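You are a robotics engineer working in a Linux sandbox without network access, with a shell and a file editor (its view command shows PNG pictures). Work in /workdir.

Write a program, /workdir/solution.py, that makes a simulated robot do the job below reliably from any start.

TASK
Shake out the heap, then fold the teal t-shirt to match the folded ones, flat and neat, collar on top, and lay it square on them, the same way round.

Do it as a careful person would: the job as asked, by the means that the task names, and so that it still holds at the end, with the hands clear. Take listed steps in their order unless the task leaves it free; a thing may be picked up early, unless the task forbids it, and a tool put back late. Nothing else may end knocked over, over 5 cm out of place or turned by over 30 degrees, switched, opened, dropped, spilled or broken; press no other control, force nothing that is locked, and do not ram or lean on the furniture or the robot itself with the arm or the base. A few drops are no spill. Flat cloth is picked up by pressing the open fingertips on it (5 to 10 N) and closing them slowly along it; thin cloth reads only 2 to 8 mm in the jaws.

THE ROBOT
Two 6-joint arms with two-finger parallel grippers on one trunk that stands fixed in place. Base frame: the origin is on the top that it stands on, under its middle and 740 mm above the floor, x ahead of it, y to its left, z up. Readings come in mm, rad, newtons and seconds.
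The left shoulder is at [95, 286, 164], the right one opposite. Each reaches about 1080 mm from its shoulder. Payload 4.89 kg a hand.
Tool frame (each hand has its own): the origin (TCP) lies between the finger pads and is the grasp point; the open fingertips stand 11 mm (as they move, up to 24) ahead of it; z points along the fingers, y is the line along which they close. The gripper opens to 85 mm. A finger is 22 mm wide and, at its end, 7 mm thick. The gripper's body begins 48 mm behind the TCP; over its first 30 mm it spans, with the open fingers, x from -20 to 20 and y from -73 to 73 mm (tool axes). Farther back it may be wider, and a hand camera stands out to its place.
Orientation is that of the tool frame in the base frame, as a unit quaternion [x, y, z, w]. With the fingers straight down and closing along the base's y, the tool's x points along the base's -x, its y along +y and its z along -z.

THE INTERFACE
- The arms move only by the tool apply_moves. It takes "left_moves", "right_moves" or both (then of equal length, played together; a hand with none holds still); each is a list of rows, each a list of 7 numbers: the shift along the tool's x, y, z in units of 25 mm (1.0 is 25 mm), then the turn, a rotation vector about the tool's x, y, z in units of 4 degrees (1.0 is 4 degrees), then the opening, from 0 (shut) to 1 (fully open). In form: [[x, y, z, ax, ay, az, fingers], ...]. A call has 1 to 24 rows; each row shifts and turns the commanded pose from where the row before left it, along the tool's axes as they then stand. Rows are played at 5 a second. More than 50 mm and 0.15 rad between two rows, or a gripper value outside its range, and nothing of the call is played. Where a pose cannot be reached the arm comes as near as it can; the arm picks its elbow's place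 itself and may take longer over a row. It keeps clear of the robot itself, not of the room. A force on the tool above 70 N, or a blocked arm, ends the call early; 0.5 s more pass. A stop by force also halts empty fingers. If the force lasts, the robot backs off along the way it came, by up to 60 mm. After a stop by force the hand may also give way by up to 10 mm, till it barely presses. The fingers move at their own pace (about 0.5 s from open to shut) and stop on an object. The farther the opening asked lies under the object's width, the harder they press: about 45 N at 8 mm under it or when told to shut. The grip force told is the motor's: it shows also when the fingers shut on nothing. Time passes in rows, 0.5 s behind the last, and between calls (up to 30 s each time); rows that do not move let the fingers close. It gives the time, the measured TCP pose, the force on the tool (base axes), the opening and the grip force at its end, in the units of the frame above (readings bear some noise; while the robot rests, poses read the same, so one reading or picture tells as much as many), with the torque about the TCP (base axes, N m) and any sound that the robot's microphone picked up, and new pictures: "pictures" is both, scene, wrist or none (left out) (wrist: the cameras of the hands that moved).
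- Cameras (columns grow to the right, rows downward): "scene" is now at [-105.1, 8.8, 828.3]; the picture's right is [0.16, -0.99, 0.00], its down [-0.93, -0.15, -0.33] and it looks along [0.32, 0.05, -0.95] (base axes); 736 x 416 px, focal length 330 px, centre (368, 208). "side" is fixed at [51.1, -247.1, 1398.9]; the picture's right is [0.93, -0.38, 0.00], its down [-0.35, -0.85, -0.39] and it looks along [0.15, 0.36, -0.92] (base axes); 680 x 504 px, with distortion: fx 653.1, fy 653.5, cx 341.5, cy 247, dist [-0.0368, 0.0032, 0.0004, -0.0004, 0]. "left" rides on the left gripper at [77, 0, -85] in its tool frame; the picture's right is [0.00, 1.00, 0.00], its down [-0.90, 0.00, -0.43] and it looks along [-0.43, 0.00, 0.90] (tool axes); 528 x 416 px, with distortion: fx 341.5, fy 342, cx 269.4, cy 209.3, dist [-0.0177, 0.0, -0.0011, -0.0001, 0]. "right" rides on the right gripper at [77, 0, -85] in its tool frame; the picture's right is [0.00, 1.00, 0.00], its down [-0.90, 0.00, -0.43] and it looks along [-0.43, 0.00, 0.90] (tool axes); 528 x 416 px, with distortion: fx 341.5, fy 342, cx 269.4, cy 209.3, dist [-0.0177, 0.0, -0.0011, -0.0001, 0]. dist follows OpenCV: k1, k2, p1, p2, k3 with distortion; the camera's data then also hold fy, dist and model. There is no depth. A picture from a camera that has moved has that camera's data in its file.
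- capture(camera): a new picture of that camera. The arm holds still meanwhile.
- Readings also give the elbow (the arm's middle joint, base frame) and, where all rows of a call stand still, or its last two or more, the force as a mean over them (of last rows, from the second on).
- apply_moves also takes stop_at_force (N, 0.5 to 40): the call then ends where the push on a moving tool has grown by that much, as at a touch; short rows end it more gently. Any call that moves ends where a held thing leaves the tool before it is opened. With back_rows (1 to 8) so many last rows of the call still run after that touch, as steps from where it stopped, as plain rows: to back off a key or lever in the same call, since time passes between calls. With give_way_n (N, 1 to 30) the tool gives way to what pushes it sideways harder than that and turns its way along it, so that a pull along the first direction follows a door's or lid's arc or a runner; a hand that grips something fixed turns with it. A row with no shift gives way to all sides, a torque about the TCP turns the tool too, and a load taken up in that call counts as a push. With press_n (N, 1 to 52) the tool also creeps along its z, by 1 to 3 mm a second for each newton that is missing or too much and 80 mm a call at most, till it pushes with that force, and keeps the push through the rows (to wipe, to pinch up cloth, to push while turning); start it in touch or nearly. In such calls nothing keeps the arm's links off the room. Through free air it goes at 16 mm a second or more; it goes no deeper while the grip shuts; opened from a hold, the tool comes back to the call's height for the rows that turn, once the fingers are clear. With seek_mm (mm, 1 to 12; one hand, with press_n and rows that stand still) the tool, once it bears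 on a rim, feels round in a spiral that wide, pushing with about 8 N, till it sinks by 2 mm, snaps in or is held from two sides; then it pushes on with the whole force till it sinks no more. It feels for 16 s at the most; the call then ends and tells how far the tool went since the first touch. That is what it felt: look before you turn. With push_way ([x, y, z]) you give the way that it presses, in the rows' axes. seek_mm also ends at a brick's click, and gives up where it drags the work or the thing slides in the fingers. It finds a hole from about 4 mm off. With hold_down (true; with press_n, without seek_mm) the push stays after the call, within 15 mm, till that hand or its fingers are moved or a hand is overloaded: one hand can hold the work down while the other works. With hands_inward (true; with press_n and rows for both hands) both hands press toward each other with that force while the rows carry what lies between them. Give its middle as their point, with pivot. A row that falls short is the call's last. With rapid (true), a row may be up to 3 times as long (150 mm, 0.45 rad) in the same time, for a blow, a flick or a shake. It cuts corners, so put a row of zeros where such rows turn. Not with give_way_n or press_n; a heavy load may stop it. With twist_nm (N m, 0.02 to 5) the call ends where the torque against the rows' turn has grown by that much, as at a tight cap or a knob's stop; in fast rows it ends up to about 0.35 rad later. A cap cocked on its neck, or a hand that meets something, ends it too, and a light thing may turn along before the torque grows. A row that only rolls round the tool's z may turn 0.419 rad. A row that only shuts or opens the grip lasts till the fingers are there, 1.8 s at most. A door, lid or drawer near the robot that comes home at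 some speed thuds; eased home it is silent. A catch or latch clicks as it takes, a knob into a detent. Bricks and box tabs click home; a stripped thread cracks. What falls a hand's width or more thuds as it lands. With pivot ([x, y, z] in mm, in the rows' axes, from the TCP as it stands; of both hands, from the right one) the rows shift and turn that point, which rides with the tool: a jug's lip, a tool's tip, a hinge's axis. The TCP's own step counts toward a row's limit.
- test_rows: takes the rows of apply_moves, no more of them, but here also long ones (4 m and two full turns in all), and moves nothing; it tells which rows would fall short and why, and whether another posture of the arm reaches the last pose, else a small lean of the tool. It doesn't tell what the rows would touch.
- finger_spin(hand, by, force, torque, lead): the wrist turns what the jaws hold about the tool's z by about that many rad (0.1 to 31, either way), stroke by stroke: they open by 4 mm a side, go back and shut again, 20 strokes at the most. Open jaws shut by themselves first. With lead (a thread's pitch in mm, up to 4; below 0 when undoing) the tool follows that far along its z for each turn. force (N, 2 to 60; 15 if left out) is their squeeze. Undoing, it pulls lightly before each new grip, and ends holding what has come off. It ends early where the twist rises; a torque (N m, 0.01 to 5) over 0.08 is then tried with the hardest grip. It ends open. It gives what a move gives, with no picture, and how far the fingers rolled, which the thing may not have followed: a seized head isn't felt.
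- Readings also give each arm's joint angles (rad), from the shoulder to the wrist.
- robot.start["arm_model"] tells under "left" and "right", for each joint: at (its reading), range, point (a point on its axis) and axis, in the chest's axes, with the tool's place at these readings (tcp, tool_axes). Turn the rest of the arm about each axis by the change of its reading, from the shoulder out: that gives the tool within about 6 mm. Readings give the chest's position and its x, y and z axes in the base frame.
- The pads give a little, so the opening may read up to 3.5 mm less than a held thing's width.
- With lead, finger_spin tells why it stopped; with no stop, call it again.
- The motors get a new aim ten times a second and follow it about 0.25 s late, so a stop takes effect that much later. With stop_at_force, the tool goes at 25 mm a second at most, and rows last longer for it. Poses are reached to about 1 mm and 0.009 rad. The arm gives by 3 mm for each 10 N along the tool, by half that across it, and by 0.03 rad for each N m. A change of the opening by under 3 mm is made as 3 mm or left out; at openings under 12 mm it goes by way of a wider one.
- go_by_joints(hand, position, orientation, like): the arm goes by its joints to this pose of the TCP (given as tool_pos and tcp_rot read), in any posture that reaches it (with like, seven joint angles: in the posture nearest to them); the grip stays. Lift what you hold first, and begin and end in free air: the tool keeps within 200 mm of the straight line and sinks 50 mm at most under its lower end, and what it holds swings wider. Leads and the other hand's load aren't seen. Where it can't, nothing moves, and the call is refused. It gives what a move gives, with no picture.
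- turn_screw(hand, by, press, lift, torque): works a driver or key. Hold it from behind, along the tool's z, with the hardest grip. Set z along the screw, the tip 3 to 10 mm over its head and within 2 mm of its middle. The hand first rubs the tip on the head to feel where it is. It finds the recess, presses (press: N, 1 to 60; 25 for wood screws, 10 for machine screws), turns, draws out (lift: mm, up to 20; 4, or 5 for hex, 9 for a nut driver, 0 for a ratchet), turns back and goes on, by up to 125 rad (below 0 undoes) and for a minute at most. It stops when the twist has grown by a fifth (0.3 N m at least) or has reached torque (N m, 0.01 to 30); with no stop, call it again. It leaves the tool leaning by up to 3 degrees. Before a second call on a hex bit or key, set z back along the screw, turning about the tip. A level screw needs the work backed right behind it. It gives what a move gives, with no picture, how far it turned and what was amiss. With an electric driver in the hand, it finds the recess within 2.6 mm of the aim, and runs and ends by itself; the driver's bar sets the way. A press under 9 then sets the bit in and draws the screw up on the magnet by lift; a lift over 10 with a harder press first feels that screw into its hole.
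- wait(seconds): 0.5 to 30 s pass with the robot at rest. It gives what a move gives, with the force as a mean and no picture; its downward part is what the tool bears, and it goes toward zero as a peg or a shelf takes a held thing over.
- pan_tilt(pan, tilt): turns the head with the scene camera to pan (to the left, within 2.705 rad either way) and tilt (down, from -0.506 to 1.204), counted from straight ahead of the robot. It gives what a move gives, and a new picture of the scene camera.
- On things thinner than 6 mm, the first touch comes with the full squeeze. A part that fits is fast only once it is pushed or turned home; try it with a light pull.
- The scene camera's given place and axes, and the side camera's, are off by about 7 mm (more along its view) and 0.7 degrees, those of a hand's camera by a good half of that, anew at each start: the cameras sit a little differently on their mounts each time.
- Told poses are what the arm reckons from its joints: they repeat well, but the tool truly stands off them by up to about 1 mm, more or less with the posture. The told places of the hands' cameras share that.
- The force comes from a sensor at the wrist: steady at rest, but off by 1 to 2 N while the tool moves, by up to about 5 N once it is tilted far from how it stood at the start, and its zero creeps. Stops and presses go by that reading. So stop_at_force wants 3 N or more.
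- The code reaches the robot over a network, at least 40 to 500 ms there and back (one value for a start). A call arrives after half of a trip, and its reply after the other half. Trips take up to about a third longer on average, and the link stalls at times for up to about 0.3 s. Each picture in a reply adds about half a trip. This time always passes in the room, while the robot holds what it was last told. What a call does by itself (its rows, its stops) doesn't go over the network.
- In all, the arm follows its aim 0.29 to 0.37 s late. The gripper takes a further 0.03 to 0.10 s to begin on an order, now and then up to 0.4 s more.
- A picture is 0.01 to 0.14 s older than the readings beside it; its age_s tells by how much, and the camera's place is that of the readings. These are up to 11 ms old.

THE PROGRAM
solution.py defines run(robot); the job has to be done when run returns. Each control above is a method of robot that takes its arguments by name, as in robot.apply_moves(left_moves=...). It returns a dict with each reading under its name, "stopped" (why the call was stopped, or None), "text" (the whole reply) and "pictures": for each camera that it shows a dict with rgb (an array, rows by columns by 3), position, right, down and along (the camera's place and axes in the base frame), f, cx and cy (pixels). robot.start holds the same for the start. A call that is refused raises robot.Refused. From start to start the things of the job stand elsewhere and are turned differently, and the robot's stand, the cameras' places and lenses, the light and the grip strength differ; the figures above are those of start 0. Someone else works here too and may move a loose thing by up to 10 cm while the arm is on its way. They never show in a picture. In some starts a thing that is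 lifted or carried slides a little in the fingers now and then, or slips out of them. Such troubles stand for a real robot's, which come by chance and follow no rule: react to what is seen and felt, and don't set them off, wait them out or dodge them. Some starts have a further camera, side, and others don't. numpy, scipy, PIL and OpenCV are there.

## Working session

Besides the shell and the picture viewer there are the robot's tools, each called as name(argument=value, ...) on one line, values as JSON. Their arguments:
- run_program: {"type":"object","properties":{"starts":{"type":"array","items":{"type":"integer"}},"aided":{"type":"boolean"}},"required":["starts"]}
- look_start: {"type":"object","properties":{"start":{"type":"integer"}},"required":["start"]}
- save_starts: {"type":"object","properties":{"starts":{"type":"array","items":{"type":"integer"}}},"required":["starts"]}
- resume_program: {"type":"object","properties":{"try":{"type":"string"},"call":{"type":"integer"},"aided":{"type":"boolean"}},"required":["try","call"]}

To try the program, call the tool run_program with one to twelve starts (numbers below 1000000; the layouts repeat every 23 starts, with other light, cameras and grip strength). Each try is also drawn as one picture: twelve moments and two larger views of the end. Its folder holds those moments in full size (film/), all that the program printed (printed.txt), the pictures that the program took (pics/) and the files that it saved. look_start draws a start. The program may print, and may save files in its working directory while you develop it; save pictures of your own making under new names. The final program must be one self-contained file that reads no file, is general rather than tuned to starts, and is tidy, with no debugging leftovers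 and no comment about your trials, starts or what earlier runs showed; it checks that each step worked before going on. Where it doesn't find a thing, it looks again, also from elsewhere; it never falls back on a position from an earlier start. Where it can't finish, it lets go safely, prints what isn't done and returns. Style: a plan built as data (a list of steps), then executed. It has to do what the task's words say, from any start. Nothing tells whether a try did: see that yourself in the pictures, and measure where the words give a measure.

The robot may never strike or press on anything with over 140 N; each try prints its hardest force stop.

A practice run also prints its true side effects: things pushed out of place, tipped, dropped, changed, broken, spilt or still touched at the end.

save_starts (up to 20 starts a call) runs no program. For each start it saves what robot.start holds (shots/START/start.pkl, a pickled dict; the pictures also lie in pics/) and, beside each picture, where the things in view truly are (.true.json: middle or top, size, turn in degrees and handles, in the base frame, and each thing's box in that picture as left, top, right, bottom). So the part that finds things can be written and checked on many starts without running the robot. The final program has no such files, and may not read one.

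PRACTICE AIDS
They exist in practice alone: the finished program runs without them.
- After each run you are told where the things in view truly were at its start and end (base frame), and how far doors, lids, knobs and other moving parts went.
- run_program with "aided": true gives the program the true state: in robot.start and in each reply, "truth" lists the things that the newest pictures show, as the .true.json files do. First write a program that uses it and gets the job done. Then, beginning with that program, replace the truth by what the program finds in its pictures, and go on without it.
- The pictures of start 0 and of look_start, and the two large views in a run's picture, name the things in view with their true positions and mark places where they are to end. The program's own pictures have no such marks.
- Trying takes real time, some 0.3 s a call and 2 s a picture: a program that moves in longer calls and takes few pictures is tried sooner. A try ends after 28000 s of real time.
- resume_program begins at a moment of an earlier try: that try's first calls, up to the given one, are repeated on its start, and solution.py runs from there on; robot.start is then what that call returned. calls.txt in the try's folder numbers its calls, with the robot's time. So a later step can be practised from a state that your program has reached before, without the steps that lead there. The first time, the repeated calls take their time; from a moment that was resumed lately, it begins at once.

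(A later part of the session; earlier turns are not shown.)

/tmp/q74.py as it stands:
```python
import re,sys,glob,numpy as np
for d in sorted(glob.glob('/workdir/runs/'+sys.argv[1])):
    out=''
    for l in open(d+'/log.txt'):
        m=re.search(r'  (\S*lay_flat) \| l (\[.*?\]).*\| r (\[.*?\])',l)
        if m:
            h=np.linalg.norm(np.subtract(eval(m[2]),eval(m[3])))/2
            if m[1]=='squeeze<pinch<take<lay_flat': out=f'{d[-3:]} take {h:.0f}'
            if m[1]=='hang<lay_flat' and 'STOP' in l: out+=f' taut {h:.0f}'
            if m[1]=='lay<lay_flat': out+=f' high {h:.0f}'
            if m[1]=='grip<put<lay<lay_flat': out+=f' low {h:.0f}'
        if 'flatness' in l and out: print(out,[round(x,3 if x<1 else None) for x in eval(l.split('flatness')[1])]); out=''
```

```bash
cd /workdir && export OMP_NUM_THREADS=1; python3 /tmp/q64.py '027_*' | cut -c1-230; grep -E "neatness \[" runs/027_*/log.txt; python3 /tmp/q74.py '027_*'
```

```text
185 seen pile vs true [-8.  0.] -1.0 middle [ 9. -4.] neck [-116.   13.] hem [[-77.0, -83.0], [-91.0, 109.0]] [52.0, 44.0] [[115, -123], [114, 98], [-102, 102], [-106, -91]] 90.0
186 seen pile vs true [-5. -4.] -1.2 middle [  6. -17.] neck [-114.  -15.] hem [[-107.0, -94.0], [-103.0, 43.0]] [53.0, 52.0] [[111, 95], [-83, 97], [-104, -110], [108, -119]] 93.0
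189 seen pile vs true [-9. -2.] -0.8 middle [ 1. -5.] neck [-131.  -18.] hem [[-93.0, -87.0], [-59.0, 94.0]] [54.0, 62.0] [[110, 98], [-107, 110], [-104, -122], [108, -117]] 88.0
190 seen pile vs true [-5.  1.] -1.0 middle [10.  5.] neck [-104.    1.] hem [[-73.0, -94.0], [-76.0, 49.0]] [58.0, 61.0] [[114, 103], [-101, 121], [-105, -96], [116, -103]] 85.0
191 seen pile vs true [-8.  1.] -0.8 middle [ 4. -2.] neck [-122.   10.] hem [[-94.0, -83.0], [-85.0, 42.0]] [63.0, 59.0] [[112, 109], [-108, 107], [-99, -98], [105, -110]] 96.0
192 seen pile vs true [ 1. -3.] -1.3 middle [14. -7.] neck [-116.    6.] hem [[-85.0, -95.0], [-73.0, 51.0]] [57.0, 58.0] [[123, 98], [-104, 96], [-100, -117], [113, -116]] 90.0
194 seen pile vs true [-4.  1.] -0.3 middle [8. 9.] neck [-117.    3.] hem [[-112.0, -95.0], [-97.0, 113.0]] [47.0, 32.0] [[104, -101], [111, 115], [-104, 120], [-107, -104]] 85.0
201 seen pile vs true [-2.  0.] -0.2 middle [16.  2.] neck [-111.    4.] hem [[-91.0, -78.0], [-71.0, 43.0]] [60.0, 60.0] [[119, -97], [114, 99], [-105, 87], [-91, -113]] 90.0
202 seen pile vs true [-5.  7.] -1.1 middle [15.  7.] neck [-104.    0.] hem [[-98.0, -54.0], [-90.0, 128.0]] [58.0, 41.0] [[117, -97], [113, 107], [-90, 128], [-100, -91]] 88.0
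203 seen pile vs true [ 7. -4.] -1.3 middle [ 22. -10.] neck [-110.  -17.] hem [[-75.0, -87.0], [-66.0, 76.0]] [54.0, 54.0] [[134, -116], [129, 92], [-96, 96], [-100, -119]] 80.0
203 seen pile vs true [7. 3.] -1.4 middle [32. -2.] neck [-96.  27.] hem [[-68.0, -126.0], [-60.0, 80.0]] [35.0, 52.0] [[124, -111], [138, 107], [-85, 99], [-68, -126]] 86.0
runs/027_start185/log.txt:     neatness [-102.39, 3.72, -0.04, 8.89, 10.86]
runs/027_start186/log.txt:     neatness [-100.98, -1.81, 0.04, 21.71, 7.55]
runs/027_start189/log.txt:     neatness [-120.29, -8.78, 0.01, 13.67, 7.59]
runs/027_start190/log.txt:     neatness [-125.08, 12.57, -0.0, 16.27, 12.14]
runs/027_start191/log.txt:     neatness [-105.56, 14.32, -0.02, 16.03, 6.92]
runs/027_start192/log.txt:     neatness [-115.54, 14.67, -0.06, 2.88, 5.18]
runs/027_start194/log.txt:     neatness [-103.13, 8.68, -0.01, 10.63, 10.43]
runs/027_start201/log.txt:     neatness [-106.45, 20.78, 0.02, 6.98, 8.44]
runs/027_start202/log.txt:     neatness [-99.21, -4.21, 0.02, 2.05, 7.67]
runs/027_start203/log.txt:     neatness [-116.16, -26.82, 0.02, 20.18, 9.37]
runs/027_start203/log.txt:     neatness [-93.69, 49.12, -0.13, 16.57, 15.42]
185 take 141 taut 164 high 159 low 160 [5, 3, 5, 0.022, 213]
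186 take 157 taut 170 high 163 low 166 [5, 4, 22, 0.015, 211]
186 take 148 taut 161 high 155 low 155 [3, 4, 21, 0.004, 213]
186 take 139 taut 157 high 151 low 151 [4, 3, 9, 0.021, 206]
189 take 148 taut 173 high 167 low 166 [9, 15, 70, 0.051, 217]
189 take 153 taut 172 high 166 low 166 [7, 3, 69, 0.023, 231]
189 take 136 taut 152 high 146 low 144 [4, 4, 13, 0.005, 209]
190 take 141 taut 171 high 165 low 166 [11, 9, 15, 0.068, 210]
190 take 163 taut 181 high 175 low 176 [4, 7, 8, 0.023, 223]
191 take 154 taut 177 high 170 low 170 [3, 7, 20, 0.023, 221]
191 take 144 taut 212 high 144 low 145 [5, 5, 89, 0.075, 199]
191 take 128 taut 140 high 134 low 133 [2, 4, 11, 0.017, 209]
192 take 121 taut 124 high 119 low 119 [7, 6, 0.0, 0.062, 177]
192 take 152 taut 160 high 153 low 155 [3, 4, 0.0, 0.07, 191]
192 take 158 taut 179 high 172 low 175 [3, 3, 5, 0.022, 216]
194 take 157 taut 171 high 164 low 167 [4, 2, 4, 0.011, 231]
199 take 146 taut 166 high 160 low 160 [5, 7, 35, 0.036, 191]
201 take 153 taut 179 high 173 low 174 [2, 2, 12, 0.023, 213]
202 take 156 taut 166 high 161 low 161 [8, 5, 10, 0.006, 226]
203 take 160 taut 214 high 207 low 209 [6, 3, 4, 0.001, 233]
203 take 151 taut 168 high 162 low 161 [5, 4, 4, 0.006, 227]
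203 take 156 taut 176 high 170 low 170 [9, 8, 7, 0.012, 220]
206 take 144 taut 160 high 154 low 153 [7, 7, 30, 0.049, 216]
206 take 151 taut 163 high 158 low 158 [10, 8, 14, 0.06, 205]
206 take 142 taut 164 high 157 low 158 [8, 10, 25, 0.089, 206]
206 take 148 taut 165 high 159 low 159 [8, 13, 20, 0.071, 212]
206 take 131 taut 143 high 136 low 136 [22, 13, 63, 0.107, 199]
206 take 131 taut 142 high 137 low 137 [20, 11, 66, 0.093, 202]
206 take 133 taut 147 high 141 low 142 [23, 15, 63, 0.098, 193]
206 take 129 taut 136 high 130 low 132 [46, 27, 64, 0.137, 198]
206 take 134 taut 155 high 149 low 150 [15, 11, 60, 0.11, 200]
206 take 135 taut 136 high 129 low 132 [14, 10, 55, 0.092, 208]
206 take 132 taut 143 high 138 low 137 [14, 13, 64, 0.091, 219]
206 take 133 taut 148 high 143 low 144 [16, 10, 62, 0.113, 214]
```

View /workdir/dev/a.png

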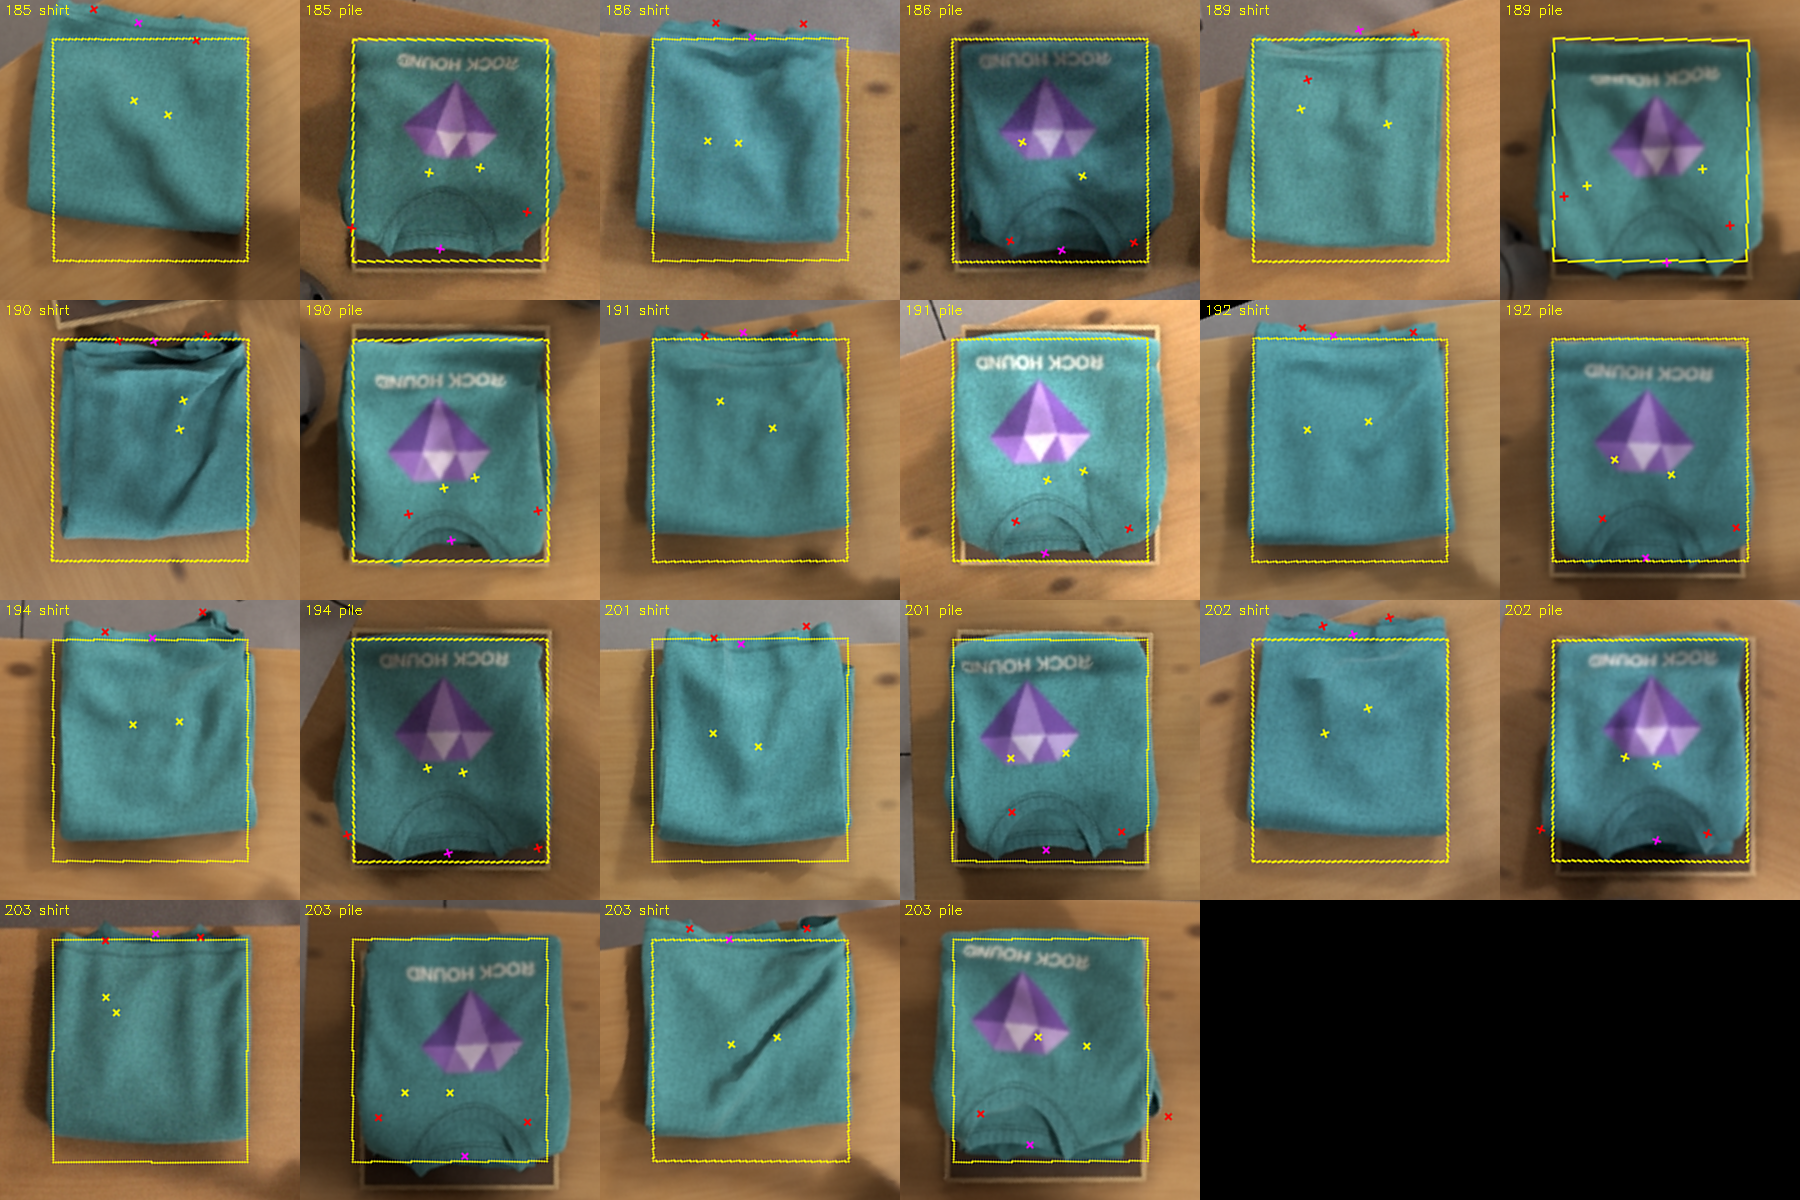

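```bash
cd /workdir; wc -l src/*.py; cat src/c_hold.py
```

```text
   172 src/a_kin.py
   185 src/b_move.py
   184 src/c_hold.py
   199 src/d_see.py
    42 src/e_shape.py
    86 src/g_site.py
    80 src/h_cloth.py
   376 src/i_ways.py
   608 src/j_job.py
  1932 total


# ---------------------------------------------------------------- ways of the fingertips
# A way is a list of stations. A station's lean is a level vector that points where the fingers point;
# its length is their angle from the plumb line. Its load is the capsules of hanging cloth that the arm
# should not brush. None in a way stands for the hand as it is.

Station = collections.namedtuple("Station", "tip yaw lean pinch load", defaults=((0.0, 0.0), False, None))
Choices = collections.namedtuple("Choices", "places axes starts ends offsets costs joints")

TIP_AHEAD, OPEN_TIP_AHEAD, HOVER = 22.0, 11.0, 40.0
ASIDE = {hand: (at((230, 770 * SIDE[hand]), 330), fingers_down(0.9 * SIDE[hand])) for hand in HANDS}
REST = {hand: (at((500, 470 * SIDE[hand]), 300), fingers_down(0.0)) for hand in HANDS}
DONE = {hand: (at((510, 190 * SIDE[hand]), 320), fingers_down(0.0)) for hand in HANDS}
PARKED = {hand: inverse(hand, *ASIDE[hand])[0] for hand in HANDS}
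LEANS = [[0.0, 0.0]] + [size * heading(k * np.pi / 4) for size in (0.18, 0.36, 0.58, 0.8) for k in range(8)]
FREEDOM = np.array([[*lean, twist] for twist in (0.0, 0.55, -0.55) for lean in LEANS])
FINGER_CORNERS = np.array([[x, side * y, z] for x in (-11, 11) for side in (-1, 1) for y, z in ((24, TIP_AHEAD), (64, -40))])
PINCH_LEANS = np.array([0.0, 0.15, -0.15, 0.3, -0.3, 0.45, -0.45, 0.6, -0.6, 0.72, -0.72])


def leaning(yaws, leans):
    """Tool axes for yaws and leans."""
    return spin(np.c_[leans[:, 1], -leans[:, 0], 0 * yaws]) @ spin(np.outer(yaws, UP)) @ fingers_down(0.0)


def yaw_of(axes):
    swing = np.cross(axes[:, 2], -UP)
    upright = spin(unit(swing) * np.arctan2(norm(swing), -axes[2, 2])) @ axes
    return bearing(-upright[:, 0])


def shortfall(room):
    return np.maximum(0, 28 - room) / 25 + 100 * (room < LEAST_ROOM)


def standing(hand, q):
    """The one choice of a hand that stays as it is."""
    places, axes, links = forward(hand, q)
    return Choices(places, axes, links[0], links[1], np.zeros((1, 3)), np.zeros(1), np.atleast_2d(q))


def choices(hand, station, keep_off, rival):
    """The poses near a station, best first.

    A pinch may lean only along the fingers' width, so that both touch. rival is the other hand's place."""
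    tip, yaw, lean, pinch, load = station
    offsets = np.outer(PINCH_LEANS, [*heading(yaw), 0]) if pinch else FREEDOM
    axes = leaning(yaw + offsets[:, 2], lean + offsets[:, :2])
    places = tip - TIP_AHEAD * axes[:, :, 2]
    lifts = np.maximum(0, 2 - places[:, 2] - (axes[:, 2] @ FINGER_CORNERS.T).min(1))
    places[:, 2] += lifts
    q = inverse(hand, places, axes)
    links, room = links_at(hand, q), own_room(hand, q)
    if pinch:
        room = np.minimum(room, own_room(hand, inverse(hand, places + HOVER * UP, axes)))
    if keep_off is not None:
        room = np.minimum(room, gap(part(links, slice(3, 10)), keep_off) + 15)
    costs = (1.0 if tip[2] < 90 else 0.4) * norm(offsets) + lifts / 30 + shortfall(room) + 100 * (norm(lean + offsets[:, :2]) > 1.02)
    if load is not None:
        costs += np.clip(32 - gap(part(links, slice(0, 5)), load), 0, 90) / 18 + abs(offsets[:, :2] @ heading(yaw)) + abs(offsets[:, 2])
    crowding = np.maximum(0, 260 - norm(links[1][:, 5:8, :2] - rival[:2]).min(1)) / 120
    order = np.argsort(costs + crowding)
    order = order[costs[order] < 100]
    return Choices(*(field[order] for field in (places, axes, links[0], links[1], offsets, costs, np.nan_to_num(q))))


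def way_choices(hand, way, turn, other_way, keep_off, idle):
    """The choices at each station of a way with its yaws turned, or None where one has none."""
    found, waiting = [], forward(OTHER[hand], idle[OTHER[hand]])[0][0]
    for station, other in zip(way, other_way):
        found.append(choices(hand, station._replace(yaw=station.yaw + turn), keep_off, other.tip if other else waiting)
                     if station else standing(hand, idle[hand]))
        if not len(found[-1].costs):
            return None
    return found


def leg_costs(hand, start, end):
    """What the room along the straight leg costs, for each choice at its end (rows) and at its start."""
    shifts = end.places[:, None] - start.places
    turns = Rotation.from_matrix((np.swapaxes(start.axes, 1, 2) @ end.axes[:, None]).reshape(-1, 3, 3)).as_rotvec()
    room = [own_room(hand, inverse(hand, start.places + share * shifts, start.axes @ spin(share * turns).reshape(*shifts.shape, 3)))
            for share in (0.35, 0.65)]
    return shortfall(np.min(room, 0) + 2).reshape(shifts.shape[:2])


def best_poses(found, idle, kept, mind_legs):
    """The cheapest run through the first choices of one or both hands, as its cost and each hand's poses."""
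    count = len(next(iter(found.values())))
    runs = [[Choices(*(field[:kept] for field in options)) for options in found.get(hand, [standing(hand, idle[hand])] * count)]
            for hand in HANDS]
    total, sources = 0.0, []
    for k, (left, right) in enumerate(zip(*runs)):
        if k:
            left_step, right_step = (0.5 * norm(run[k].offsets[:, None] - run[k - 1].offsets)
                                     + 100 * (norm(run[k].joints[:, None] - run[k - 1].joints) > 3)
                                     + (leg_costs(hand, *run[k - 1:k + 1]) if mind_legs and hand in found else 0)
                                     for hand, run in zip(HANDS, runs))
            left_sums = left_step[:, :, None] + total
            right_sums = left_sums.min(1)[:, None] + right_step
            sources.append((left_sums.argmin(1), right_sums.argmin(2)))
            total = right_sums.min(2)
        apart = room_between((left.starts[:, None], left.ends[:, None]), (right.starts, right.ends))
        total = total + left.costs[:, None] + right.costs + shortfall(apart) * (len(left.costs) * len(right.costs) > 1)
        if total.min() >= 100:
            return 100.0, None
    picks = [np.unravel_index(np.argmin(total), total.shape)]
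    for left_source, right_source in reversed(sources):
        picks.insert(0, (left_source[picks[0][0], right_source[picks[0]]], right_source[picks[0]]))
    return float(total.min()), {hand: [(options.places[pick[k]], options.axes[pick[k]]) for options, pick in zip(runs[k], picks)]
                                for k, hand in enumerate(HANDS) if hand in found}


def passable(poses, idle):
    """Whether the arms have room all along the straight legs between their poses."""
    q = {hand: inverse(hand, *through(stops, 5))[1:] for hand, stops in poses.items()}
    return (all(own_room(hand, track).min() > 2 and np.abs(np.diff(track, axis=0)).max() < 2 for hand, track in q.items())
            and room_between(*(links_at(hand, q.get(hand, idle[hand])) for hand in HANDS)).min() > 2)


def plan_ways(ways, turns=None, hands=None, keep_off=None, idle=PARKED):
    """Shares out one or two ways among the hands; returns the cost and each hand's poses (None where nothing fits).

    turns lists for each way the changes of its yaw that would do as well; idle holds the arms' joints as they stand."""
    trials = []
    for order in [hands] if hands else itertools.permutations(HANDS, len(ways)):
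        options = []
        for k, (hand, way) in enumerate(zip(order, ways)):
            other_way = ways[1 - k] if len(ways) == 2 else [None] * len(way)
            options.append([])
            for turn, flip in itertools.product(turns[k] if turns else (0.0,), (0.0, np.pi) if way[0] and way[0].pinch else (0.0,)):
                found = way_choices(hand, way, turn + flip, other_way, keep_off, idle)
                if found:
                    options[-1].append((0.4 * abs(wrap(2 * turn)), sum(station.costs.min() for station in found), found))
            if not options[-1]:
                break
        for pair in itertools.product(*options):
            trials.append((sum(extra + least for extra, least, _ in pair), sum(extra for extra, _, _ in pair),
                           {hand: found for hand, (_, _, found) in zip(order, pair)}))
    trials.sort(key=lambda trial: trial[0])
    best = (100.0, None)
    for kept, count in ((16, 20), (44, 6)):
        for least, extra, found in trials[:count]:
            for mind_legs in (False, True) if least < best[0] - 0.2 else ():
                cost, poses = best_poses(found, idle, kept, mind_legs)
                if cost + extra < best[0] and passable(poses, idle):
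                    best = (cost + extra, poses)
                if cost + extra >= best[0]:
                    break
        if best[1]:
            break
    return best


def legs(poses, first=None, last=None):
    return {hand: stops[first:last] for hand, stops in poses.items()}


class Hands(Arms):
    """Moves told by where the fingertips go."""

    def tip(self, hand):
        return self.place(hand) + TIP_AHEAD * self.axes(hand)[:, 2]

    def yaw(self, hand):
        return yaw_of(self.axes(hand))

    def postures(self):
        return {hand: self.joints(hand) for hand in HANDS}

    def unwind(self):
        """Takes an arm that has slipped into another posture back into the one that all ways are planned for."""
        for hand in HANDS:
            for place, axes in (REST[hand], ASIDE[hand]):
                if not norm(inverse(hand, *self.pose(hand))[0] - self.joints(hand)) < 0.3:
                    with contextlib.suppress(Trouble):
                        self.call("go_by_joints", hand=hand, position=place.tolist(), orientation=Rotation.from_matrix(axes).as_quat().tolist(),
                                  like=np.insert(inverse(hand, place, axes)[0], 2, 0.0).tolist())

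    def onward(self, hands, ways, turns=(0.0,)):
        """Poses that take the hands from where they are along their ways, or None."""
        _, poses = plan_ways([[None, *way] for way in ways], [turns] * len(ways), hands, self.keep_off, self.postures())
        return poses and legs(poses, 1)
```

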